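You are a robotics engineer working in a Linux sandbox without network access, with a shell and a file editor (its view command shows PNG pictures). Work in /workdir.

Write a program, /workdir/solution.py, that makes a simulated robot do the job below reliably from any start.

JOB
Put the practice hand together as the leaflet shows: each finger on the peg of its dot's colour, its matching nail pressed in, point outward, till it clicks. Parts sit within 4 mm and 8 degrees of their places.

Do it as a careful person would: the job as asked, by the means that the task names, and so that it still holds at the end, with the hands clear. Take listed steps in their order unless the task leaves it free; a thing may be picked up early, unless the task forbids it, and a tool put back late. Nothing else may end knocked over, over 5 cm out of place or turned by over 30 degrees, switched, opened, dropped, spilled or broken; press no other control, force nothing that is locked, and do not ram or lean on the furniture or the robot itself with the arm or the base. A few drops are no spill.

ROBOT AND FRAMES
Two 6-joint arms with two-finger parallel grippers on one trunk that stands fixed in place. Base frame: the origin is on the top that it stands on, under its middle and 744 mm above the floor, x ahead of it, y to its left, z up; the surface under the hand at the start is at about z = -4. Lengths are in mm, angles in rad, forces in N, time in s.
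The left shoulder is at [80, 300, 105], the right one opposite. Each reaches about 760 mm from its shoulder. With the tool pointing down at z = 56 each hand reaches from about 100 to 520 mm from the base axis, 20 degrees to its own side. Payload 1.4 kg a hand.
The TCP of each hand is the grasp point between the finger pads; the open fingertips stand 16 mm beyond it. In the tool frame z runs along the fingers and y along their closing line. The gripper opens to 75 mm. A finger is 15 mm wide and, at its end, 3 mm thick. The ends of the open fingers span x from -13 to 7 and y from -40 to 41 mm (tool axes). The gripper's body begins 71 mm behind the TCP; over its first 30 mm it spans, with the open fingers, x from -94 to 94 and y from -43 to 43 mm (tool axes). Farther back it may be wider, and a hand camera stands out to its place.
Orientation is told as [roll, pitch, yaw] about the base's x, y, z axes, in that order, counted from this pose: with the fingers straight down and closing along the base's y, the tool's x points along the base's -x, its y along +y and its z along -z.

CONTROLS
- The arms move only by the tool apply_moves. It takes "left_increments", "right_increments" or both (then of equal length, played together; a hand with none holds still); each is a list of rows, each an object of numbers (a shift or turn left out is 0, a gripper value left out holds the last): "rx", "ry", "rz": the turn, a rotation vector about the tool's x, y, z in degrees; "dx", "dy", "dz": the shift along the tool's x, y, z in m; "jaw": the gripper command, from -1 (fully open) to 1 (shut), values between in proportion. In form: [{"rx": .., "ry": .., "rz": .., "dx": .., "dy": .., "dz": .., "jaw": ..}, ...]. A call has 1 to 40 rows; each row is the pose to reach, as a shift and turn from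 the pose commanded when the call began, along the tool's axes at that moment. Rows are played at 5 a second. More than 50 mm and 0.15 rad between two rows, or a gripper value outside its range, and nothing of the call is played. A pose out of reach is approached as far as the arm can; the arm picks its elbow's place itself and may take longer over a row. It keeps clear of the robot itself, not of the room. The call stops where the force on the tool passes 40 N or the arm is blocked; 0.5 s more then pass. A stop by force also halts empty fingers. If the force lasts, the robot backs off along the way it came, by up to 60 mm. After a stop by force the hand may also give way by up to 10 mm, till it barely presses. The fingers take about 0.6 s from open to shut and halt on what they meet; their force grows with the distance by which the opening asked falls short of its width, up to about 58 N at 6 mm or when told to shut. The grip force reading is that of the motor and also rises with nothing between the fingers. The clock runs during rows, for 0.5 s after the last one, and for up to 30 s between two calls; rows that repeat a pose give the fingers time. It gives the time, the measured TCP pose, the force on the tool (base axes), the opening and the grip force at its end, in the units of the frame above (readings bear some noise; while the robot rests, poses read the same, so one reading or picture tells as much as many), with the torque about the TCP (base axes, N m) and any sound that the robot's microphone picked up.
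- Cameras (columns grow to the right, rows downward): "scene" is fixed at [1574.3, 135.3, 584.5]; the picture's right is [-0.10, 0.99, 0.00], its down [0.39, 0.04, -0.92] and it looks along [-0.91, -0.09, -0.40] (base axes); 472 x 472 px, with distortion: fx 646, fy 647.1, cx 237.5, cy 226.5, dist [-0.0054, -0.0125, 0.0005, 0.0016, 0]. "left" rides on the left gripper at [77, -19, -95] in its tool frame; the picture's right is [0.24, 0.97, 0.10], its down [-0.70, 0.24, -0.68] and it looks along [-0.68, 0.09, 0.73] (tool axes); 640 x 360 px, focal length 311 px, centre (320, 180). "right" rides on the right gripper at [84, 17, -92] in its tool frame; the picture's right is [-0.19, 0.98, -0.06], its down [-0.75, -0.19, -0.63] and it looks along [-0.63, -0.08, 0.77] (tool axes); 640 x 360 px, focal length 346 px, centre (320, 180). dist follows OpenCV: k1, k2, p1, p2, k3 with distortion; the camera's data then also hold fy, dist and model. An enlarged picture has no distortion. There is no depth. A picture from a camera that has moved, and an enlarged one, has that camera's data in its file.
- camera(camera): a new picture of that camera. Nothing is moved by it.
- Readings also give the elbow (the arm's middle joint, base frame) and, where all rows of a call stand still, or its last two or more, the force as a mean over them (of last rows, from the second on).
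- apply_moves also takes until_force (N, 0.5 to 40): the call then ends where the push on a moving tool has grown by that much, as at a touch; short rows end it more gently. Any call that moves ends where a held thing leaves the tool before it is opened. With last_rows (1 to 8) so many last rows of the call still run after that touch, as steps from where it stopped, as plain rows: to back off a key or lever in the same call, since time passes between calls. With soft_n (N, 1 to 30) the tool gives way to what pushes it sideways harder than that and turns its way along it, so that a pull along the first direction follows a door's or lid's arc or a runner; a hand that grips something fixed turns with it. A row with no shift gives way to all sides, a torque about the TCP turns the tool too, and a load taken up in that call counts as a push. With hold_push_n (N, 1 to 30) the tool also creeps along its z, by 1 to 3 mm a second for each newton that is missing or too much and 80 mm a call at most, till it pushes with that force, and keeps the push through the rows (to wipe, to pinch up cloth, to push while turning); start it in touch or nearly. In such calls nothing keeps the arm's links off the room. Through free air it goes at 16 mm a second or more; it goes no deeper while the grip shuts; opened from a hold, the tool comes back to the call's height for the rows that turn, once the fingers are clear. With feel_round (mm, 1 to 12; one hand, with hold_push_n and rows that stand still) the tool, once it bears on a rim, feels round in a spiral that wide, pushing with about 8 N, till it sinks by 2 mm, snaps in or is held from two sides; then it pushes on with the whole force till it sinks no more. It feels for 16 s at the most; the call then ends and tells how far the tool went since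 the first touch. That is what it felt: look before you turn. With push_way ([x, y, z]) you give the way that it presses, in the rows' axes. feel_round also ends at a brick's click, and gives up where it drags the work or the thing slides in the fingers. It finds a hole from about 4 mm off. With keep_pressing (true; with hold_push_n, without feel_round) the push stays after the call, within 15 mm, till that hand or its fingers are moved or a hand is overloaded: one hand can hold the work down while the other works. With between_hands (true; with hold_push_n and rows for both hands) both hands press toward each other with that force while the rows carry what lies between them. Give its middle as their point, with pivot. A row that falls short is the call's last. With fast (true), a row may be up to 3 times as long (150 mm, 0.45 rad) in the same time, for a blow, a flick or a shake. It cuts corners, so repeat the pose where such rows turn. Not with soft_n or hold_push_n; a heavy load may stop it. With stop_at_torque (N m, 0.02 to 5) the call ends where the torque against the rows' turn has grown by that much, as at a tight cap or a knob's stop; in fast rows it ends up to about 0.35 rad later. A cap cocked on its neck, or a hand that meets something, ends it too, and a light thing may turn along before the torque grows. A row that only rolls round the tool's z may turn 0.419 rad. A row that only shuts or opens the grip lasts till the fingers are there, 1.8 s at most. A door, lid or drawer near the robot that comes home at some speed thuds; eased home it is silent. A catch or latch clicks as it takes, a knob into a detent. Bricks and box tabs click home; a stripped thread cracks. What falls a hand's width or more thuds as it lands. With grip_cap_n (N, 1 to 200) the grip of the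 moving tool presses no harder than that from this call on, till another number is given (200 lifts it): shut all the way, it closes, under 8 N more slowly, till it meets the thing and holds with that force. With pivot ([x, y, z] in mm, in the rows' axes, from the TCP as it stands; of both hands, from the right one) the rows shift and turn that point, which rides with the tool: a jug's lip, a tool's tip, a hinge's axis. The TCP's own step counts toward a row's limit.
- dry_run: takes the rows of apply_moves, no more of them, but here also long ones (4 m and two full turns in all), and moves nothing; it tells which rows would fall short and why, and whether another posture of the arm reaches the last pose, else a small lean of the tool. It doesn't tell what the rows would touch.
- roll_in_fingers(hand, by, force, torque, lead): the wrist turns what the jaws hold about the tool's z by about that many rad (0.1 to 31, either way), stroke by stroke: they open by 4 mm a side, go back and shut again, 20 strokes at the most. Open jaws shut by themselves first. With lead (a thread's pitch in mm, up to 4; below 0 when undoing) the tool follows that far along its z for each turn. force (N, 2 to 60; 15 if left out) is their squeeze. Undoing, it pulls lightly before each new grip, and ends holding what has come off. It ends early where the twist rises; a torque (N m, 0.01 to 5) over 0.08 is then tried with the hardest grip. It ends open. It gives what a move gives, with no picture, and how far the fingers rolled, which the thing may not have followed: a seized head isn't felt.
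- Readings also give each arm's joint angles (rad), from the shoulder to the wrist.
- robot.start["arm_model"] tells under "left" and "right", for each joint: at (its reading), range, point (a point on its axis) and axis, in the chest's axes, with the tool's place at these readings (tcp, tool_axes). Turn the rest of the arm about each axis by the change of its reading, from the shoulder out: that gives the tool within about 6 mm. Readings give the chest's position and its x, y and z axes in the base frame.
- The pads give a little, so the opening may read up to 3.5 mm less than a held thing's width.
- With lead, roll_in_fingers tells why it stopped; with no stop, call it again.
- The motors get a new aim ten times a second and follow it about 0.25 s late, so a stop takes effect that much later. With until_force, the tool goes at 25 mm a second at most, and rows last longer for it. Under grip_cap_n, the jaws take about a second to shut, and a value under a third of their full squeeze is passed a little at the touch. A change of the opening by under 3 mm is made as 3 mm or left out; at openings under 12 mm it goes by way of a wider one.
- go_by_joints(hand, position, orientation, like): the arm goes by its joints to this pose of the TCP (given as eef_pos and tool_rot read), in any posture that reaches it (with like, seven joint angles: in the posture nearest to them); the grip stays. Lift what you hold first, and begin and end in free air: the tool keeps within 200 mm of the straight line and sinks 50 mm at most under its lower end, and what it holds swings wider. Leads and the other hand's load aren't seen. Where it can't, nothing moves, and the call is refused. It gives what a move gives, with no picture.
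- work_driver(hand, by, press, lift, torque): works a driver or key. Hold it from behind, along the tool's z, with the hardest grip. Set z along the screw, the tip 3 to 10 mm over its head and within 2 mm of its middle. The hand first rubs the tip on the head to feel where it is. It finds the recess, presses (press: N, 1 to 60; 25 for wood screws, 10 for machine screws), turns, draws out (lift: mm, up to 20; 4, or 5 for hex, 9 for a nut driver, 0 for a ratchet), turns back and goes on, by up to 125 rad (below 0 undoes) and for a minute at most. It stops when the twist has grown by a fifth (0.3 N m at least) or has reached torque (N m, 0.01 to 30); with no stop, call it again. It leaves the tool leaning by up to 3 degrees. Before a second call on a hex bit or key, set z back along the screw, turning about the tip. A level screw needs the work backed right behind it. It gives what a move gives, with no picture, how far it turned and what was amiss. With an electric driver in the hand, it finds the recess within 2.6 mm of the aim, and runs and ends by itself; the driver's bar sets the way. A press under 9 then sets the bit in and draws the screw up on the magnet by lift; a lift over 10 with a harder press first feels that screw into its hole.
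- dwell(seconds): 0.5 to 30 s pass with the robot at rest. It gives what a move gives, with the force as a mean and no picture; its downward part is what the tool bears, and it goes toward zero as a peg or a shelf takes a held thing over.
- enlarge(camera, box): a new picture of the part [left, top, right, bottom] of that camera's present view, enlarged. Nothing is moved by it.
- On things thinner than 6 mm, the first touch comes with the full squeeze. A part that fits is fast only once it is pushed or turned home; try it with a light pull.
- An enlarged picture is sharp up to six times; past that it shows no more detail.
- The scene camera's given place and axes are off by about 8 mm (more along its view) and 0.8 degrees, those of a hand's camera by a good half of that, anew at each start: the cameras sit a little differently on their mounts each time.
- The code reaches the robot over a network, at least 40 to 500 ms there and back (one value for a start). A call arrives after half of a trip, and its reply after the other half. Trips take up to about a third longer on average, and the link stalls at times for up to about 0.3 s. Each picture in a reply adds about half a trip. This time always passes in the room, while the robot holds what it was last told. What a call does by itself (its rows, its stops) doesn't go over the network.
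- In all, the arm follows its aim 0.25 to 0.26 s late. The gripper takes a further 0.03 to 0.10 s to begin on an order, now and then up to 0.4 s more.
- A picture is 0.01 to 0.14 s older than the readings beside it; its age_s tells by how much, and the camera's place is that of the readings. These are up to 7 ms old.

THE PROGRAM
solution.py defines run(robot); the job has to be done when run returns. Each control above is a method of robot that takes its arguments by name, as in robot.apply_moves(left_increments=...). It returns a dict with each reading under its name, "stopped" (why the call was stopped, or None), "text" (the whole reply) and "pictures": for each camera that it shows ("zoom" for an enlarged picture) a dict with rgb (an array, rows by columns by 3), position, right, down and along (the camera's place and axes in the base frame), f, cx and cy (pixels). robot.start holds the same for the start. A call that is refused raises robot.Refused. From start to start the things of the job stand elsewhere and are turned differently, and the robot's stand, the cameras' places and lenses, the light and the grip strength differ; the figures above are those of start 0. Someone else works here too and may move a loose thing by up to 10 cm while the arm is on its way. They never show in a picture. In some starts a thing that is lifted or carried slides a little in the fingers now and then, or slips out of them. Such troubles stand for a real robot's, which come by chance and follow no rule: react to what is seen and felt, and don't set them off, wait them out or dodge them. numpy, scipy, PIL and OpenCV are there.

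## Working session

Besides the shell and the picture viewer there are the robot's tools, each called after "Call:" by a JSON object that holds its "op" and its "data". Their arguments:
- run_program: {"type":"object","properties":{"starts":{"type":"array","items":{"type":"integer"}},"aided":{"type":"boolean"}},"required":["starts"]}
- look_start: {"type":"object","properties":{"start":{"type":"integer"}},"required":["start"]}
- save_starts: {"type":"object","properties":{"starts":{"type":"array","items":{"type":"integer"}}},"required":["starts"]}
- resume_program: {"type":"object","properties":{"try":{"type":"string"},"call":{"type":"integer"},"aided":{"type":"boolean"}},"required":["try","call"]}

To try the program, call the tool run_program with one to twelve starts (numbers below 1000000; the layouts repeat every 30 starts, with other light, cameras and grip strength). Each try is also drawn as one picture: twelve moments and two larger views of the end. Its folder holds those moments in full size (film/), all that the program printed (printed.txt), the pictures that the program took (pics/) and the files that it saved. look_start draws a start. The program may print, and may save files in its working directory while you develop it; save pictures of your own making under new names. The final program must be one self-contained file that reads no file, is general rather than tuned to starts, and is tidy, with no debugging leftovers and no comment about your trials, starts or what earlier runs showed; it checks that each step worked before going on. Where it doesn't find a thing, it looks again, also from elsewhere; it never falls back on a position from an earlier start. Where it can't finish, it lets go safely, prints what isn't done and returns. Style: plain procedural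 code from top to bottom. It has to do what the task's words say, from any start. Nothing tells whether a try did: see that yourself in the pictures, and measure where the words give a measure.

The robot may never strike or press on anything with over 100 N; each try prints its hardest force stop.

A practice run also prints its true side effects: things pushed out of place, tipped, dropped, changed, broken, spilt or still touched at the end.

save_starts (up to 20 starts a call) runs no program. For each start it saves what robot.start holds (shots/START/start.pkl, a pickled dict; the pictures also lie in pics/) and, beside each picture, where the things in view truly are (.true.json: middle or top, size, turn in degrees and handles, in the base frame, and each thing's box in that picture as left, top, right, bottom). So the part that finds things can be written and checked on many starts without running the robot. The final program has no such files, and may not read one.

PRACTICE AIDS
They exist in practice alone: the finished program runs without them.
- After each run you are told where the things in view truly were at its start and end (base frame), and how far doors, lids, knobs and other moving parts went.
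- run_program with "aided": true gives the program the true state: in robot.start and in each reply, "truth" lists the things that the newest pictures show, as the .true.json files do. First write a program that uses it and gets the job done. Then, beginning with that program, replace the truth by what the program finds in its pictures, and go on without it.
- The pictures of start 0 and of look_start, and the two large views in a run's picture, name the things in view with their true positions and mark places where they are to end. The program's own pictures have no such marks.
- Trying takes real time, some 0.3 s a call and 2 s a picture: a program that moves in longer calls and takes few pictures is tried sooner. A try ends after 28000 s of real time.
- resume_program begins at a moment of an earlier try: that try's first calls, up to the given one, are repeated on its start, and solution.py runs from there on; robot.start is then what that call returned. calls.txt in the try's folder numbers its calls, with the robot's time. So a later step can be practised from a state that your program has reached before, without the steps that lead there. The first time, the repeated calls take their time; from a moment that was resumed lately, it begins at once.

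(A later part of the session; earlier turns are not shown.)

```bash
cd /workdir && python3 dev/mk.py t_rec.py t_dev.py && wc -l solution.py dev/core/*.py && cat dev/mk.py && cat dev/t_dev.py && cat dev/t_rec.py && cat dev/sum.sh
```

```text
  1941 solution.py
    84 dev/core/10_base.py
   134 dev/core/20_shapes.py
   181 dev/core/30_arm.py
   220 dev/core/40_outline.py
   290 dev/core/45_search.py
   163 dev/core/50_room.py
    83 dev/core/55_move.py
   193 dev/core/60_plan.py
   118 dev/core/70_look.py
   277 dev/core/80_work.py
    96 dev/core/90_run.py
  3780 total
import sys, glob
def source(tail=()):
    parts=[open(f).read().strip('\n') for f in sorted(glob.glob('/workdir/dev/core/*.py'))+['/workdir/dev/'+t for t in tail]]
    return '\n\n\n'.join(parts)+'\n'
def load(tail=()):
    import types
    open('/tmp/sol.py','w').write(source(tail))
    m=types.ModuleType('sol'); exec(compile(source(tail),'/tmp/sol.py','exec'),m.__dict__); return m
if __name__=='__main__':
    open('/workdir/solution.py','w').write(source(sys.argv[1:]))
_close_in,_press,_run,_print,_choose=close_in,press,run,print,choose
def print(*a): log('PRINT',*a)
def err(hand,goal,h=0):
    T=place_of(hand); return (moved(T,(0,0,14))-moved(goal,(0,0,14))-h).round(1),d6(np.linalg.inv(goal)@T)[3:].round(1)
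def close_in(robot,hand,goal,heights,*w):
    n=_REC['n']; a=ARMS[hand]; h=heights[-1]
    try: _close_in(robot,hand,goal,heights,*w)
    finally: log('  lower %.1f'%h,'+%d'%(_REC['n']-n-len(heights)),*err(hand,goal,h*unit(a['way_out'])),'lag',((a['command']-a['q'])*1000).round())
def press(robot,hand,goal,place,force):
    z=_press(robot,hand,goal,place,force); r=_REC['calls'][-1][3]; n=held_by(hand)
    log('  press',force,'%.1f'%z[2],*err(hand,goal),'F',r.get(hand+'_wrist_force'),r[hand+'_grip_width'],r.get('heard') or '','rel',d6(np.linalg.inv(seat_pose(n))@rigid(place_of(n))).round(1) if n else ''); return z
def _g(g): return '%s p%d r%d k%d %s'%(moved(g,(0,0,JAW_TIP)).round(1),np.degrees(np.arcsin(np.clip(g[1,2],-1,1))),np.degrees(np.arctan2(g[0,2],-g[2,2])),np.degrees(g[1,1]),'rt'[int(g[1,0]<0)])
def choose(v,name,*a):
    if held_by(v['hand'])!=name: return _choose(v,name,*a)
    _snap('choose',v,name); r=_choose(v,name,*a); log('  choose',name,r,_g(grip_on(name))); return r
def _wrap(k,show):
    f=globals()[k]
    def g(robot,*a):
        _REC['snaps'].append(dict(n=_REC['n'],kind='plan',args=(k,)+a,state=pickle.dumps((ARMS,THINGS,BELIEF,MISSING,DONE))))
        log('STEP',k,*show(*a)); return f(robot,*a)
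    globals()[k]=g
_wrap('pick',lambda n,h,g:(n,h,_g(g),THINGS[n]['parent']))
_wrap('insert',lambda n,h:(n,h,_g(grip_on(n))))
_wrap('push_home',lambda n,h,g:(n,h,seat_error(n)))
_wrap('set_down',lambda n,h,s:(n,h,_g(grip_on(n)),d6(s).round()))
_wrap('hand_over',lambda n,h,c,s:(n,h,_g(grip_on(n)),'->',_g(c),s[:3,3].round()))
_wrap('look_for',lambda n:(n,MISSING[n]))
_wrap('draw_near',lambda n:(n,))
_wrap('inspect',lambda:())
_leave_in_seat=leave_in_seat
def leave_in_seat(robot,hand,name):
    _leave_in_seat(robot,hand,name); log('SEATED' if name in DONE else 'stands',name,d6(np.linalg.inv(seat_of(name)[1])@local_pose(name)).round(1),clicks())
def run(robot):
    t=time.time()
    try: _run(_Rec(robot))
    except Exception: log('CRASH',traceback.format_exc()); _print('CRASH')
    log('END %.0f s'%(time.time()-t)); _print(len(DONE),'done',_REC['n'],'calls %.0f s'%(time.time()-t)); _save()
import pickle, time, traceback
_REC=dict(n=0,truth={},calls=[],snaps=[],clock=0)
_LOG=open('log.txt','w')
np.set_printoptions(precision=2,suppress=True,linewidth=220)
import builtins
def log(*a): builtins.print('%4d %6.1f'%(_REC['n'],_REC['clock']),*a,file=_LOG,flush=True)
class _Rec:
    def __init__(s,r):
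        s.r=r; s.start=r.start; s.Refused=r.Refused
        for t in r.start.get('truth',[]): _REC['truth'][t['name']]=dict(t,n=0)
    def __getattr__(s,k):
        def call(**kw):
            if _REC['n']>_REC.get('limit',1700): raise KeyError('dev limit')
            _REC['n']+=1; r=getattr(s.r,k)(**kw); _REC['clock']=r.get('clock',_REC['clock'])
            for t in r.get('truth') or []: _REC['truth'][t['name']]=dict(t,n=_REC['n'])
            for c,p in r.get('pictures',{}).items(): p['file']='%03d_%s.png'%(_REC['n'],c)
            _REC['calls'].append((_REC['n'],k,kw,{a:b for a,b in r.items() if a!='pictures'}))
            extra=[l for l in r['text'].split('\n') if k in('apply_moves','dwell','go_by_joints') and l.strip() and not l.startswith(('left','right','clock','chest','head','stops so'))]
            if extra or r['stopped']: log('TEXT',extra,r['stopped'])
            return r
        return call
_develop,_sharpen,_measure,_find,_fit,_play=develop,sharpen,measure,find,fit,play
def develop(p): return dict(_develop(p),file=p.get('file'))
def _strip(ps): return [{k:v for k,v in p.items() if k!='rgb'} for p in ps]
def sharpen(v): v['tiles']=_strip(v['pictures']); return _sharpen(v)
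def _snap(kind,v,args):
    _REC['snaps'].append(dict(n=_REC['n'],kind=kind,args=args,truth=dict(_REC['truth']),state=pickle.dumps((ARMS,THINGS,BELIEF,MISSING,DONE)),
        view=dict(hand=v['hand'],pictures=v.get('tiles') or _strip(v['pictures']),big='tiles' in v)))
def d6(T): return untwist(T)*[1,1,1,57.3,57.3,57.3]
def fit(*a,**k):
    r=_fit(*a,**k); _REC['sh']={**_REC.get('sh',{}),**r[2]}; return r
def _sh(): return ' '.join('%s:%d'%(n[:2]+n.split()[-1][0],100*s) for n,s in _REC['sh'].items())
def measure(v,names,*a,**k):
    _snap('measure',v,(list(names),a,k)); _REC['sh']={}; n=list(names)[0]; C=camera_pose(v); P=local_pose(n) if n in THINGS else None
    r=_measure(v,names,*a,**k)
    if 'tiles' not in v or _REC['sh']: log('  measure',v['hand'][0],_sh(),'' if n in r else 'NOT '+n,'cam',d6(np.linalg.inv(C)@camera_pose(v))[:3].round(1),'' if P is None else d6(np.linalg.inv(P)@local_pose(n)).round(1))
    return r
def find(v,name,*a,**k):
    _snap('find',v,name); _REC['sh']={}; r=_find(v,name,*a,**k)
    if r or _REC['sh']: log('  find',v['hand'][0],name,r,_sh(),(THINGS[name]['parent'],d6(rigid(place_of(name))).round()) if r else '')
    return r
def play(robot,hand,postures,*a,**k):
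    try: return _play(robot,hand,postures,*a,**k)
    finally:
        if _REC['calls']: _REC['calls'][-1][3].update(hand=hand,cmd=postures[-1],q=ARMS[hand]['q'],tool=place_of(hand))
def _save():
    pickle.dump({k:_REC[k] for k in('calls','snaps')},open('trace.pkl','wb'))
for d in "$@"; do echo "== $d $(grep STEP runs/$d/log.txt | awk '{k=substr($5,1,1) substr($6,1,1); s=($4=="pick")?toupper(substr($7,1,1)):($4=="hand_over")?"h":($4=="look_for")?"?":($4=="push_home")?"v":($4=="set_down")?"_":($4=="draw_near")?"d":($4=="insert")?"i":"I"; if(k!=p && $4!="look_for"){printf " %s:",k;p=k}; printf "%s",s}')"; grep -E "PRINT|TEXT|CRASH${X:+|NOT}" runs/$d/log.txt | grep -v -E "heard: snap'|is together" | sed -E "s/ +/ /g; s, cam .*,," | cut -c1-${W:-130} | head -${N:-12}; done
```

```bash
cd /workdir && cat dev/core/80_work.py dev/core/90_run.py
```

```text
# ---------------------------------------------------------------- picking up and setting down

IN_JAWS = [.2, .1, .2, .005, .005, .005]  # how far a held part creeps between two looks
NUDGED = [1.5, 1.5, 0, 0, 0, .03]  # and how far one on the table may have shifted
ON_PEG = {4: 7, 11: 2.5, 18: 1.5}  # N -> mm: a finger that stays higher at this push stands on top of its peg


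def aim(hand, tool):
    q = reach(hand, tool, 0.015)
    if q is None:
        raise RuntimeError("a place is out of the %s arm's reach" % hand)
    return q


def approach(robot, hand, goal):
    """Go to hover over a pose."""
    TRIED.append(goal)
    travel(robot, hand, aim(hand, at(z=HOVER) @ goal))
    ARMS[hand]['way_out'] = HOVER * UP


def close_in(robot, hand, goal, distances, within=np.inf):
    """Come straight toward a pose in steps, each making up for what the joints lagged in the last.

    The last step is repeated, ever less strictly, till the jaws' tips are within so many mm in x, y and z.
    """
    arm, leeways = ARMS[hand], (0,) * (len(distances) - 1) + (1, 1, 1.25, 1.6, 2, 2.5, 3)
    for distance, leeway in itertools.zip_longest(distances, leeways, fillvalue=distances[-1]):
        tool = at(*distance * unit(arm['way_out'])) @ goal
        play(robot, hand, between(hand, arm['command'], aim(hand, tool) + arm['lag'], 10))
        arm['lag'] = np.clip(0.4 * arm['lag'] + 0.6 * (arm['command'] - arm['q']), -0.025, 0.025)
        if np.linalg.norm(moved(place_of(hand) - tool, (0, 0, JAW_TIP)) / within) < leeway:
            return
    raise RuntimeError('something is in the way of the %s hand' % hand)


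def press(robot, hand, goal, place, force):
    """Push straight down at a place, with the tool at a pose. Gives how far off that place it stays."""
    arm, q = ARMS[hand], aim(hand, goal)
    lean = force * weight_torque(*true_skeleton(hand, q)[1:], place) / STIFFNESS
    steps = between(hand, arm['command'], q + arm['lag'] + lean, 3 + force / 4)
    play(robot, hand, steps + steps[-1:])
    return moved(place_of(hand) @ np.linalg.inv(goal), place) - place


def withdraw(robot, hand):
    """Back straight out, the way that the hand has come in."""
    arm = ARMS[hand]
    way = HOVER * UP if arm['way_out'] is None else arm['way_out']
    steps = (reach(hand, at(*shift) @ place_of(hand), 0.01) for shift in np.linspace(8 * unit(way), way, 6))
    steps = [q + LAG for q in itertools.takewhile(lambda q: q is not None, steps)]
    arm.update(way_out=None, lag=LAG)
    if steps:
        play(robot, hand, between(hand, arm['command'], steps[0], 12) + steps[1:])
    take_command(robot, hand)


def grip_on(name):
    return np.linalg.inv(local_pose(name))


def check_hold(robot, hand, name):
    """Measure how a part sits in the jaws, in which it may have slid or rolled."""
    view, before = close_view(robot, hand, outline_of(name)), outline_of(name)
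    loosen(name, IN_JAWS)
    if not measure(view, [name], least=0.7) or abs(outline_of(name) - before).max() > 1.5:
        if not choose(sharpen(view), name, places_in_jaws(name)):
            miss(name, 'the %s does not show in the jaws')


def look_closely(robot, hand, name, doubt):
    """Measure a part from close by. One that does not show as believed may lean on something."""
    view = close_view(robot, hand, outline_of(name))
    loosen(name, doubt)
    if not measure(view, [name], least=min(enough(name), 0.6)):
        if THINGS[name]['parent'] in FLOORS and choose(sharpen(view), name, places_leaning(name)):
            raise RuntimeError('the %s lies otherwise than it seemed' % name)
        miss(name)


def grasp(robot, hand, name, grip, doubt, within):
    """From close by: look at a part, close in on it, and shut the jaws."""
    seated = stands_in_seat(name)
    for distances, tolerance in (((HOVER - 10, 24, 18), np.inf), ((9, 4, 0), within)):
        look_closely(robot, hand, name, doubt)
        if stands_in_seat(name) and not seated:
            raise RuntimeError('the %s stands in its seat already' % name)
        goal = rigid(place_of(name)) @ grip
        MISSING.setdefault(name, 0)  # it may get pushed away till it is in the jaws
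        close_in(robot, hand, goal, distances, tolerance)
    if THINGS[name]['parent'] is None and abs(goal[2, 1]) > 0.25:
        press(robot, hand, goal, moved(goal, (0, 0, JAW_TIP)), 2)  # the lower jaw has to slide along the table
    set_jaws(robot, hand, 0)
    if ARMS[hand]['opening'] < EMPTY:
        miss(name, 'the jaws have missed the %s')
    del MISSING[name]
    put(name, hand, np.linalg.solve(place_of(hand), rigid(place_of(name))), [1, 1, 1, .1, .05, .05])


def pick(robot, name, hand, grip):
    set_jaws(robot, hand, span(name, grip) + 8)
    approach(robot, hand, rigid(place_of(name)) @ grip)
    grasp(robot, hand, name, grip, NUDGED, (1.4, 1.4, 0.6) if name.endswith('nail') else 1.8)
    withdraw(robot, hand)
    check_hold(robot, hand, name)


def draw_near(robot, name):
    """Slide a part that no hand can take to where one can."""
    before = centre_of(name)
    hand = nearest_hand(before)
    goal, way, force = rake(name, hand)
    set_jaws(robot, hand, 40)
    approach(robot, hand, goal)
    look_closely(robot, hand, name, NUDGED)
    goal = at(*centre_of(name) - before) @ goal
    MISSING.setdefault(name, 0)
    set_jaws(robot, hand, 0)
    close_in(robot, hand, goal, (24, 12, 5, 1))
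    for shift in np.linspace(0 * way, way, 7):
        press(robot, hand, at(*shift) @ goal, moved(goal, (0, 0, JAW_TIP)) + shift, force)
    withdraw(robot, hand)


def set_down(robot, name, hand, spot):
    approach(robot, hand, spot @ grip_on(name))
    if name not in MISSING:
        check_hold(robot, hand, name)
    goal, opening = spot @ grip_on(name), ARMS[hand]['opening']
    close_in(robot, hand, goal, (16, 7, 2), 2.5)
    press(robot, hand, goal, goal[:3, 3], 1)
    set_jaws(robot, hand, opening + 9)
    put(name, None, spot, [2, 2, .3, .02, .02, .05])
    withdraw(robot, hand)
    if not measure(close_view(robot, hand, outline_of(name)), [name], least=0.75):
        miss(name)


def put_aside(robot, name, hand):
    """Lay a held part on the bare table, as nearly upright as the grip allows."""
    grip, upright = grip_on(name), lies(name, None)[0]
    x, y, z = (upright @ grip)[:3, 2]
    for share in np.linspace(0, 1, 9):
        lie = turn(0, -share * np.arcsin(y)) @ turn(1, share * np.arctan2(x, -z)) @ upright
        balls = placed(lie @ grip, hand_balls(hand, span(name, grip) + 8))
        sole = moved(lie, skin_of(name) * size_of(name))[:, 2].min()
        fall = max(sole - (balls[:, 2] - balls[:, 3]).min() + 1, 0)
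        spot = free_spot(name, at(z=fall - sole) @ lie, [(hand, grip)]) if fall < 6 or share == 1 else None
        if spot is not None:
            return set_down(robot, name, hand, spot)
    raise RuntimeError('there is no room to set the %s down' % name)


def hand_over(robot, name, giver, catch, spot):
    taker = other_hand(giver)
    set_jaws(robot, taker, span(name, catch) + 8)
    travel(robot, giver, aim(giver, spot @ grip_on(name)))
    check_hold(robot, giver, name)
    if not side_by_side(name, giver, grip_on(name), catch):
        raise RuntimeError('the %s has slid in the jaws' % name)
    goal = rigid(place_of(name)) @ catch
    go(robot, taker, aim(taker, goal @ at(z=-STAND_OFF)))
    ARMS[taker]['way_out'] = -STAND_OFF * goal[:3, 2]
    close_in(robot, taker, goal, (60, HOVER))
    grasp(robot, taker, name, catch, [1.5, 1.5, 1.5, .02, .02, .02], 0.9)
    set_jaws(robot, giver, ARMS[giver]['opening'] + 10)
    ARMS[taker]['way_out'], ARMS[giver]['way_out'] = None, -STAND_OFF * place_of(giver)[:3, 2]
    withdraw(robot, giver)
    check_hold(robot, taker, name)


def change_grip(robot, name, hand, goals):
    """Get a held part nearer to one of some holds: set it down upright, or give it to the other hand."""
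    grip, taker = grip_on(name), other_hand(hand)
    for holds in [[(hand, grip), goal] for goal in goals] + [[(hand, grip)]] if grip[2, 2] < -0.5 else []:
        spot = free_spot(name, lies(name, None)[0], holds)
        if spot is not None:
            return set_down(robot, name, hand, spot)
    room = surroundings(taker)
    offers = sorted(catches(name), key=lambda catch: min(seating(name, taker, catch, room), grip_cost(name, catch) + 2))
    for catch in itertools.islice((catch for catch in offers if side_by_side(name, hand, grip, catch)), 6):
        spot = meeting(hand, grip, catch)
        if spot is not None:
            return hand_over(robot, name, hand, catch, spot)
    return put_aside(robot, name, hand)


# ---------------------------------------------------------------- fitting

def seat_error(name):
    """How far a part is shifted and turned from its seat."""
    if THINGS[name]['parent'] in HANDS:
        return np.full(6, np.inf)
    return abs(untwist(np.linalg.solve(seat_pose(name), rigid(place_of(name)))))


def stands_in_seat(name):
    return (seat_error(name) < [3, 3.5, 9, .35, .3, .15]).all()


def sits_home(name):
    return (seat_error(name) < [2.5, 2.5, 2.2, .1, .1, .1]).all()


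def clicks():
    return SOUNDS.count('snap') - SOUNDS.count('pop')


def look_at_board(robot, hand, name):
    """Measure a part together with the board and all on it, which may have been nudged."""
    for other in {name, *riders('board')}:
        play_in_seat = [.2, .2, .1, .002, .02, .01] if 'finger' in other else [.1, .1, .1, .005, .005, .005]
        loosen(other, {None: [1, 1, 0, 0, 0, .01], hand: IN_JAWS}.get(THINGS[other]['parent'], play_in_seat))
    view = close_view(robot, hand, np.vstack([outline_of(name), seat_pose(name)[:3, 3]]))
    seen = measure(view, dict.fromkeys([name] + riders('board')))
    if seat_of(name)[0] not in seen:
        MISSING.setdefault('board', 0)
        miss(seat_of(name)[0])
    if name not in seen and name != held_by(hand):
        miss(name)


def press_in(robot, hand, name, goal):
    """Press a held part harder and harder till it is down or, if it is a nail, till it clicks. Then ease off.

    A nail that has been pressed may be wedged in its slot, so it is left there even if it stays high.
    """
    nail, before, seat = name.endswith('nail'), clicks(), seat_pose(name)[:3, 3]
    for force in (0, 4, 11, 18, 24, 29, 34):
        x, y, height = press(robot, hand, goal, seat, force)
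        beside = force == 0 and height > 3 and np.hypot(x, y) > 1.8 if nail else height > ON_PEG.get(force, np.inf)
        if beside:
            raise RuntimeError('the %s has not gone into its seat' % name)
        home = clicks() > before if nail else force > 4 and height < 0.5
        if home or force >= 18 and height > 3:
            break
    if press(robot, hand, goal, seat, 2)[2] > max(height, 0) + 3 and clicks() == before:
        raise RuntimeError('the %s has come out of its seat' % name)


def leave_in_seat(robot, hand, name):
    """Let go of a part and see that it is home. A nail must have clicked."""
    nail = name.endswith('nail')
    set_jaws(robot, hand, ARMS[hand]['opening'] + (8 if nail else 4.5))
    put(name, *seat_of(name), [.7, .7, 1, .02, .03, .03])
    withdraw(robot, hand)
    set_jaws(robot, hand, 50)
    look_at_board(robot, hand, name)
    if not (clicks() > sum(part.endswith('nail') for part in DONE) if nail else sits_home(name)):
        raise RuntimeError('the %s is not home yet' % name)
    DONE.add(name)
    TRIED.clear()


def insert(robot, name, hand):
    goal = seat_pose(name) @ grip_on(name)
    rim = size_of(name) * (TAB_LENGTH if name.endswith('nail') else PEG_HEIGHT)
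    stray = at(*CHANCE.normal(0, min(0.25 * tries(goal), 1), 2))
    approach(robot, hand, goal)
    check_hold(robot, hand, name)
    for heights, within in (((rim + 16, rim + 10), np.inf), ((rim + 6, rim + 3, rim + 1), (0.6, 0.6, 3))):
        look_at_board(robot, hand, name)
        goal = stray @ seat_pose(name) @ grip_on(name)
        close_in(robot, hand, goal, heights, within)
    press_in(robot, hand, name, goal)
    leave_in_seat(robot, hand, name)


def push_home(robot, name, hand, grip):
    """Take a fresh hold of a part that stands in its seat but is not home, and press it in."""
    set_jaws(robot, hand, 50)
    approach(robot, hand, seat_pose(name) @ grip)
    look_at_board(robot, hand, name)
    set_jaws(robot, hand, span(name, grip) + (8 if name.endswith('nail') else 4))
    grasp(robot, hand, name, grip, IN_JAWS, (0.8, 0.8, 0.6))
    press_in(robot, hand, name, seat_pose(name) @ grip_on(name))
    leave_in_seat(robot, hand, name)
# ---------------------------------------------------------------- the job

PATIENCE = 100  # for each part: a step uses one of it, a step that goes wrong four


def recover(robot):
    """After a step went wrong: note what has slipped out of the hands, and back them out."""
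    for hand, arm in ARMS.items():
        name = held_by(hand)
        if name and arm['opening'] < EMPTY:
            put(name, None, at(*place_of(name)[:2, 3]), ON_TABLE)
            MISSING.setdefault(name, 0)
        if arm['halted'] or arm['way_out'] is not None:
            withdraw(robot, hand)
        take_command(robot, hand)


def attempt(robot, step, *arguments):
    """Take a step, and tell whether it worked."""
    try:
        recover(robot)
        step(robot, *arguments)
    except (RuntimeError, ValueError, robot.Refused) as setback:
        print(setback)
        return False
    return True


def persist(robot, step):
    return any(attempt(robot, step) for _ in range(4))


def advance(robot, name):
    """Take the next step that brings a part nearer to its seat."""
    for hand in HANDS:
        if held_by(hand) in MISSING or held_by(hand) not in (None, name):
            return put_aside(robot, held_by(hand), hand)
    for needed in ('board', seat_of(name)[0], name):
        if needed in MISSING:
            return look_for(robot, needed)
    hand, (holds, detour) = THINGS[name]['parent'], seatings(name)
    if stands_in_seat(name):
        return push_home(robot, name, *holds[0])
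    if hand not in HANDS:
        hold = best_pick(name)
        return pick(robot, name, *hold) if hold else draw_near(robot, name)
    if seating(name, hand, grip_on(name), surroundings(hand)) < detour + 0.7:
        return insert(robot, name, hand)
    return change_grip(robot, name, hand, holds)


def inspect(robot):
    """Look the finished hand over, and take back what does not show in its seat."""
    for name in PARTS:
        loosen(name, [.5, .5, 1.5, .02, .02, .02] if name.endswith('finger') else IN_JAWS)
    middle = np.mean([seat_pose(name)[:3, 3] for name in PARTS], axis=0)
    unseen, BELIEF['unseen'][:] = set(PARTS), 1
    for distance in (230, 260, 300):
        if unseen:
            unseen -= set(look_around(robot, nearest_hand(middle), middle, distance, ['board'] + PARTS))
    DONE.difference_update(name for name in PARTS if name in unseen or not sits_home(name))


def assemble(robot):
    """Fit the parts in the leaflet's order, each till it is done or the patience with it ends."""
    patience = dict.fromkeys(PARTS, PATIENCE)
    while len(DONE) < len(PARTS):
        name = next(part for part in PARTS if part not in DONE)
        if patience[name] <= 0:
            return False
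        patience[name] -= 1 if attempt(robot, advance, name) else 4
        DONE.difference_update([part for part in DONE if not stands_in_seat(part)])
    return True


def stand_back(robot):
    for hand in HANDS:
        if held_by(hand):
            put_aside(robot, held_by(hand), hand)
    for hand in HANDS:
        park(robot, hand)


def run(robot):
    begin_belief()
    read_arms(robot.start)
    if persist(robot, raise_arms) and persist(robot, survey):
        for _ in range(3):
            if not assemble(robot) or attempt(robot, inspect) and len(DONE) == len(PARTS):
                break
    if not persist(robot, stand_back):
        print('Not done: the hands are not clear.')
    if len(DONE) < len(PARTS):
        print('Not done:', ', '.join(name for name in PARTS if name not in DONE))
    else:
        print('The practice hand is together.')
```

```bash
cd /workdir && cat dev/core/60_plan.py; ls runs | tail -50 | tr '\n' ' '; ls runs | sed 's/.*start//' | sort -n | uniq | tr '\n' ' '
```

```text
# ---------------------------------------------------------------- choosing grips
# A grip is the tool's pose on a part; a hold is a hand with a grip.

HOVER = 40  # mm above a part or its seat, from where a hand looks and goes straight down
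STAND_OFF = 80  # mm from a part in the other hand, from where a hand goes straight in
PITCHES = np.r_[np.arange(-5, 6) * 0.14, np.outer((-1, 1), (0.77, 0.83, 0.87, 0.91, 0.95)).ravel()]


def span(name, grip):
    """How wide a part is between the jaws of a grip."""
    colour, sort = name.split()
    box = np.array((2 * FINGER[colour][1], 33, FINGER_TOP) if sort == 'finger' else (2 * NAIL[colour], 20, 14.6))
    x, y, z = size_of(name) * box * grip[:3, 1]
    return min((np.hypot(x, z) + abs(y)) / (1.001 - grip[1, 1] ** 2), 67)


def grip_cost(name, grip):
    """How badly a grip serves: it should be square to the part, from above, and near a finger's socket."""
    finger, tilt, skew = name.endswith('finger'), abs(grip[::2, 1]).min(), abs(grip[1, 1])
    askew = tilt + 1.2 * skew + 4 * finger * max(tilt - 0.2, 0)
    off = (moved(grip, (0, 0, 11))[1] + (15 if finger else 2.5)) / 10
    return 4 * np.arcsin(grip[1, 2]) ** 2 + 4 * askew + 3 * (abs(grip[0, 2]) > -grip[2, 2]) + min(off ** 2, 3)


def grips(name, up=UP):
    """Ways to hold a part whose axes have this way up, roughly the best first: their cost, and the grip."""
    colour, sort = name.split()
    size, face = size_of(name), turn(1, np.round(np.arctan2(up[0], up[2] + 0.2) / (np.pi / 2)) * np.pi / 2)
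    if sort == 'finger':
        places = [(-14, 10.5), (-22, 10), (3, 10.5), (8, 10.5), (28 - FINGER[colour][0], 7)]
        skews, sides, sole = np.arange(-2, 3) * 0.26, np.arange(-2, 3) * 0.18, 1.5
    else:
        places, skews, sides, sole = [(-2.5, 7.3), (-15.5, 6.8)], (-0.3, 0, 0.3), np.arange(-4, 5) * 0.18, 0.6
    tools, floor = np.eye(4)[None], (skin_of(name) @ up).min() * size + sole
    for choices in ([at(0, y * size, z * size) @ face for y, z in places], [turn(2, angle) for angle in skews],
                    [turn(1, angle) for angle in sides], [turn(0, angle) for angle in PITCHES],
                    [at(yaw=way * np.pi / 2) @ DOWN @ at(z=-JAW_TIP) for way in (-1, 1)]):
        tools = (tools[:, None] @ np.array(choices)).reshape(-1, 4, 4)
    for tool in sorted(tools, key=lambda tool: grip_cost(name, tool)):
        shut, wide = (moved(tool, jaw_cuts(opening)[:, 0]) for opening in (15, span(name, tool) + 8))
        bite = ((moved(tool, (0, 0, JAW_TIP)) - shut) @ face[:3, 2]).max(1).min()
        wanted = 7.5 if sort == 'finger' else 4 if abs(face[0, 2]) > 0.5 else max(0.8 + 3 * abs(tool[1, 2]), 1.2)
        sink, fall = -tool[:3, 2] @ face[:3, 2], max(-tool[:3, 2] @ up, 0.1)
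        depth = min((wanted - bite) / sink, ((wide @ up).min() - floor) / fall, 6)
        least = -1.7 if sort == 'finger' else -0.6 if up[2] > 0.9 else -2
        if fall > 0.4 and bite + depth * sink > least and moved(tool, (0, 0, JAW_TIP + depth))[1] < 8.5:
            yield grip_cost(name, tool), tool @ at(z=depth)


def tries(tool):
    """How often a hand has gone for this pose before. A similar one counts half."""
    return sum((abs(tool - other) < k * np.array([1, 1, 1, 60])).all() for other in TRIED for k in (0.05, 0.4)) / 2


def trouble(hand, tool, room, opening, spare):
    """How awkward it is to come straight down to a pose: 0 if not at all, inf if it cannot be done."""
    q = reach(hand, tool, 0.06)
    high = None if q is None else reach(hand, at(z=HOVER) @ tool, 0.04)
    if high is None:
        return np.inf
    balls = hand_balls(hand, opening)
    free = min(clearance(hand, q, room, balls), clearance(hand, high, room, balls) - 3)
    slack = abs(q[:, None] - ARMS[hand]['range']).min()
    tight = np.inf if free < -1 else max(spare - free, 0) + 3 * max(-free, 0)
    return tight + 4 * max(0.2 - slack, 0) + 0.7 * tries(tool)


def seating(name, hand, grip, room):
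    """How awkward it is to seat a part with a hold."""
    cost = grip_cost(name, grip)
    return cost + trouble(hand, seat_pose(name) @ grip, room, span(name, grip) + 2, 0.5) if cost < 2.6 else np.inf


def seatings(name):
    """The three best holds for seating a part, and the cost above which it pays to change to them."""
    rooms, best = {hand: surroundings(hand, riders(name)) for hand in HANDS}, [(np.inf,)] * 3
    for cost, grip in grips(name):
        if cost > min(best[-1][0], 2.6):
            break
        best += [(seating(name, hand, grip, rooms[hand]), hand, grip) for hand in HANDS]
        best = sorted(best, key=lambda option: option[0])[:3]
    if best[0][0] == np.inf:
        raise RuntimeError("no hand can reach the %s's seat" % name)
    return [option[1:] for option in best if option[0] < np.inf], best[0][0] + (1 if name.endswith('finger') else 2)


def catches(name):
    """The grips by which a hand takes a part from the other: from above, or a pinch of a nail's point."""
    square = [grip for cost, grip in itertools.takewhile(lambda option: option[0] < 3.4, grips(name))
              if abs(grip[0, 1]) > 0.999 and abs(grip[1, 2]) < 0.45 and (cost < 1 or name.endswith('finger'))]
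    point = at(0, -12 * size_of(name), 6.8 * size_of(name)) @ turn(0, np.pi / 2)
    return square + [point @ DOWN @ at(z=-JAW_TIP, yaw=yaw) for yaw in (0, np.pi) if name.endswith('nail')]


def side_by_side(name, hand, grip, catch):
    """Is there room on a part for one hand with a grip and the other with a catch?"""
    hands = ((hand, grip), (other_hand(hand), catch))
    return apart(*(placed(tool, np.vstack([hand_balls(owner, span(name, tool) + more) for more in (-4, 2, 8)]))
                   for owner, tool in hands)) > 2.5


def best_pick(name):
    """The hold by which to pick a part up, with a view to what has to follow, or None."""
    here, detour, offers = rigid(place_of(name)), seatings(name)[1], catches(name)
    without = riders(name) + ['holder'] * (THINGS[name]['parent'] == 'holder')
    rooms, best, least = {hand: surroundings(hand, without) for hand in HANDS}, None, np.inf
    for cost, grip in grips(name, here[2, :3]):
        if cost + min(cost, detour) > least or best and cost > best[0] + 1.5:
            break
        for hand in HANDS:
            total = cost + trouble(hand, here @ grip, rooms[hand], span(name, grip) + 8, 2.5)
            if total < least:
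                total += min(seating(name, hand, grip, rooms[hand]), detour)
            if total < least and here[2, 2] < 0.9:
                total += 0 if any(side_by_side(name, hand, grip, catch) for catch in offers) else 3
            if total < least:
                best, least = (cost, hand, grip), total
    return best and best[1:]


def shoves(name, room):
    """Free strokes that push a hemmed-in part into the open, the best first: their start, and their way."""
    skin, room, strokes = moved(place_of(name), skin_of(name)), dict(room, floor=-np.inf), []
    middle = np.r_[centre_of(name)[:2], skin[:, 2].min() + 2]
    for yaw, aside in CHANCE.uniform((-np.pi, -4), (np.pi, 4), (200, 2)):
        way, across = at(yaw=yaw)[:3, :2].T
        start = middle + aside * across + (((skin - middle) @ way).min() - 9) * way
        gaps = [gap(room, np.array([[*start + gone * way + 8 * UP, 0]])) for gone in range(-5, 56, 10)]
        if min(gaps) > 5.5:
            strokes.append((min(gaps) + min(gaps[-1], 20) / 4, start, 40 * way))
    return [stroke[1:] for stroke in sorted(strokes, key=lambda stroke: -stroke[0])[:12]]


def rake(name, hand):
    """The pose from which a hand's shut jaws slide a part, the way that they go, and how hard they bear down.

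    A far finger is hooked over its back and drawn toward the arm; any other part is pushed.
    """
    x, y, _ = centre_of(name) - ARMS[hand]['foot']
    out = at(yaw=np.arctan2(y, x))
    if name.endswith('finger') and np.hypot(x, y) > 470:
        room, spare, force, leans, rolls = surroundings(hand, PARTS), 8, 4, np.arange(0.4, 1.25, 0.05), (-3, 3)
        strokes = [(np.r_[centre_of(name)[:2], 20 * size_of(name)] + 12 * out[:3, 0], -60 * out[:3, 0])]
    else:
        room, spare, force, leans, rolls = surroundings(hand, [name]), 6, 0, (0, 0.3), range(-6, 6)
        strokes = shoves(name, room)
    for (start, way), yaw, lean, roll in itertools.product(strokes, (0, -0.3, 0.3), leans, rolls):
        tool = at(*start, yaw) @ out @ turn(1, -lean) @ DOWN @ at(z=-JAW_TIP, yaw=roll * np.pi / 6)
        if all(trouble(hand, at(*share * way) @ tool, room, 0, spare) < 5 for share in (-0.08, 1, 0.5)):
            return tool, way, force
    return miss(name, 'no hand can reach the %s')


def free_spot(name, lie, holds):
    """A pose for a part on the bare table between the things that suits all these holds, or None."""
    rooms = {hand: surroundings(hand) for hand in HANDS}
    taken = [arm['foot'][:2] for arm in ARMS.values()] + BELIEF['table']
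    sides, things = ConvexHull(taken).equations, dict(rooms[holds[0][0]], floor=-np.inf)
    spots = CHANCE.uniform(np.min(taken, axis=0), np.max(taken, axis=0), (1500, 2))
    spots = spots[(spots @ sides[:, :2].T + sides[:, 2]).max(1) < -40]
    cost = sum((np.linalg.norm(spots - ARMS[hand]['foot'][:2], axis=1) - 340) ** 2 / 100 for hand, _ in holds)
    cost += 0.1 * np.linalg.norm(spots - place_of(name)[:2, 3], axis=1)
    corners = np.c_[corners_of(name), np.zeros(len(corners_of(name)))]
    poses = (at(x, y, 0, CHANCE.uniform(-np.pi, np.pi)) @ lie for x, y in spots[np.argsort(cost)])
    for T in itertools.islice((T for T in poses if gap(things, placed(T, corners)) > 35), 150):
        if all(trouble(hand, T @ grip, rooms[hand], span(name, grip) + 8, 0.3) < 0.2 for hand, grip in holds):
            return T
    return None


def meeting_costs(giver, q, grip, catch, rooms):
    """A little for the height, and far more for joints near their ends and for too little room."""
    spot, taker = skeleton(ARMS[giver], q)[0] @ np.linalg.inv(grip), other_hand(giver)
    yield (spot[2, 3] / 500) ** 2 + max(abs(spot[1, 3]) - 200, 0) / 200
    postures = []
    for back, (hand, tool) in itertools.product((0, STAND_OFF), ((giver, grip), (taker, catch))):
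        arm, tool = ARMS[hand], spot @ tool @ at(z=-back)
        q = posture(arm, tool, stretch=True)
        yield 10 * np.maximum(0.22 + (arm['range'] - q[:, None]) * [1, -1], 0).sum() + max(0.5 - q[2], 0)
        yield np.linalg.norm((skeleton(arm, q)[0] - tool)[:3, 3]) / 20 if q[2] < 0.1 else 0
        postures.append((hand, q))
    bodies = [arm_balls(hand, q, ROUGH_HAND) for hand, q in postures]
    yield max(20 - apart(bodies[0][-8:], bodies[1]), 20 - apart(bodies[0], bodies[1][-8:]), 0) / 10
    for (hand, _), body in zip(postures, bodies):
        body = np.vstack([body, (*spot[:3, 3], 70)])
        yield max(40 - gap(rooms[hand], body), beyond_work(body) - 85, 0) / 15


def meeting(giver, grip, catch):
    """A pose for a part in the air in which one hand can give it to the other, or None."""
    rooms = {hand: surroundings(hand) for hand in HANDS}
    q, cost = best_posture(giver, meeting_costs, grip, catch, rooms)
    return skeleton(ARMS[giver], q)[0] @ np.linalg.inv(grip) if cost < 1 else None
025_start160 025_start162 025_start164 025_start173 025_start180 026_start0 026_start1 026_start14 026_start2 026_start3 026_start4 026_start5 026_start8 027_start0 027_start153 027_start180 027_start27 027_start3 027_start30 027_start57 027_start90 028_start153 028_start156 028_start157 028_start159 028_start161 028_start162 028_start163 028_start165 028_start167 028_start177 028_start180 028_start5 029_start153 029_start166 029_start168 029_start169 029_start170 029_start171 029_start172 029_start174 029_start175 029_start176 029_start178 029_start179 030_start172 031_start172 032_start172 033_start172 034_start172 0 1 2 3 4 5 6 7 8 9 10 11 12 13 14 17 20 22 27 28 29 30 33 37 40 43 46 49 51 55 57 60 63 67 70 73 76 79 81 83 87 90 97 100 102 103 106 108 113 115 116 117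 118 120 123 130 132 136 139 143 150 151 153 154 155 156 157 158 159 160 161 162 163 164 165 166 167 168 169 170 171 172 173 174 175 176 177 178 179 180 
```

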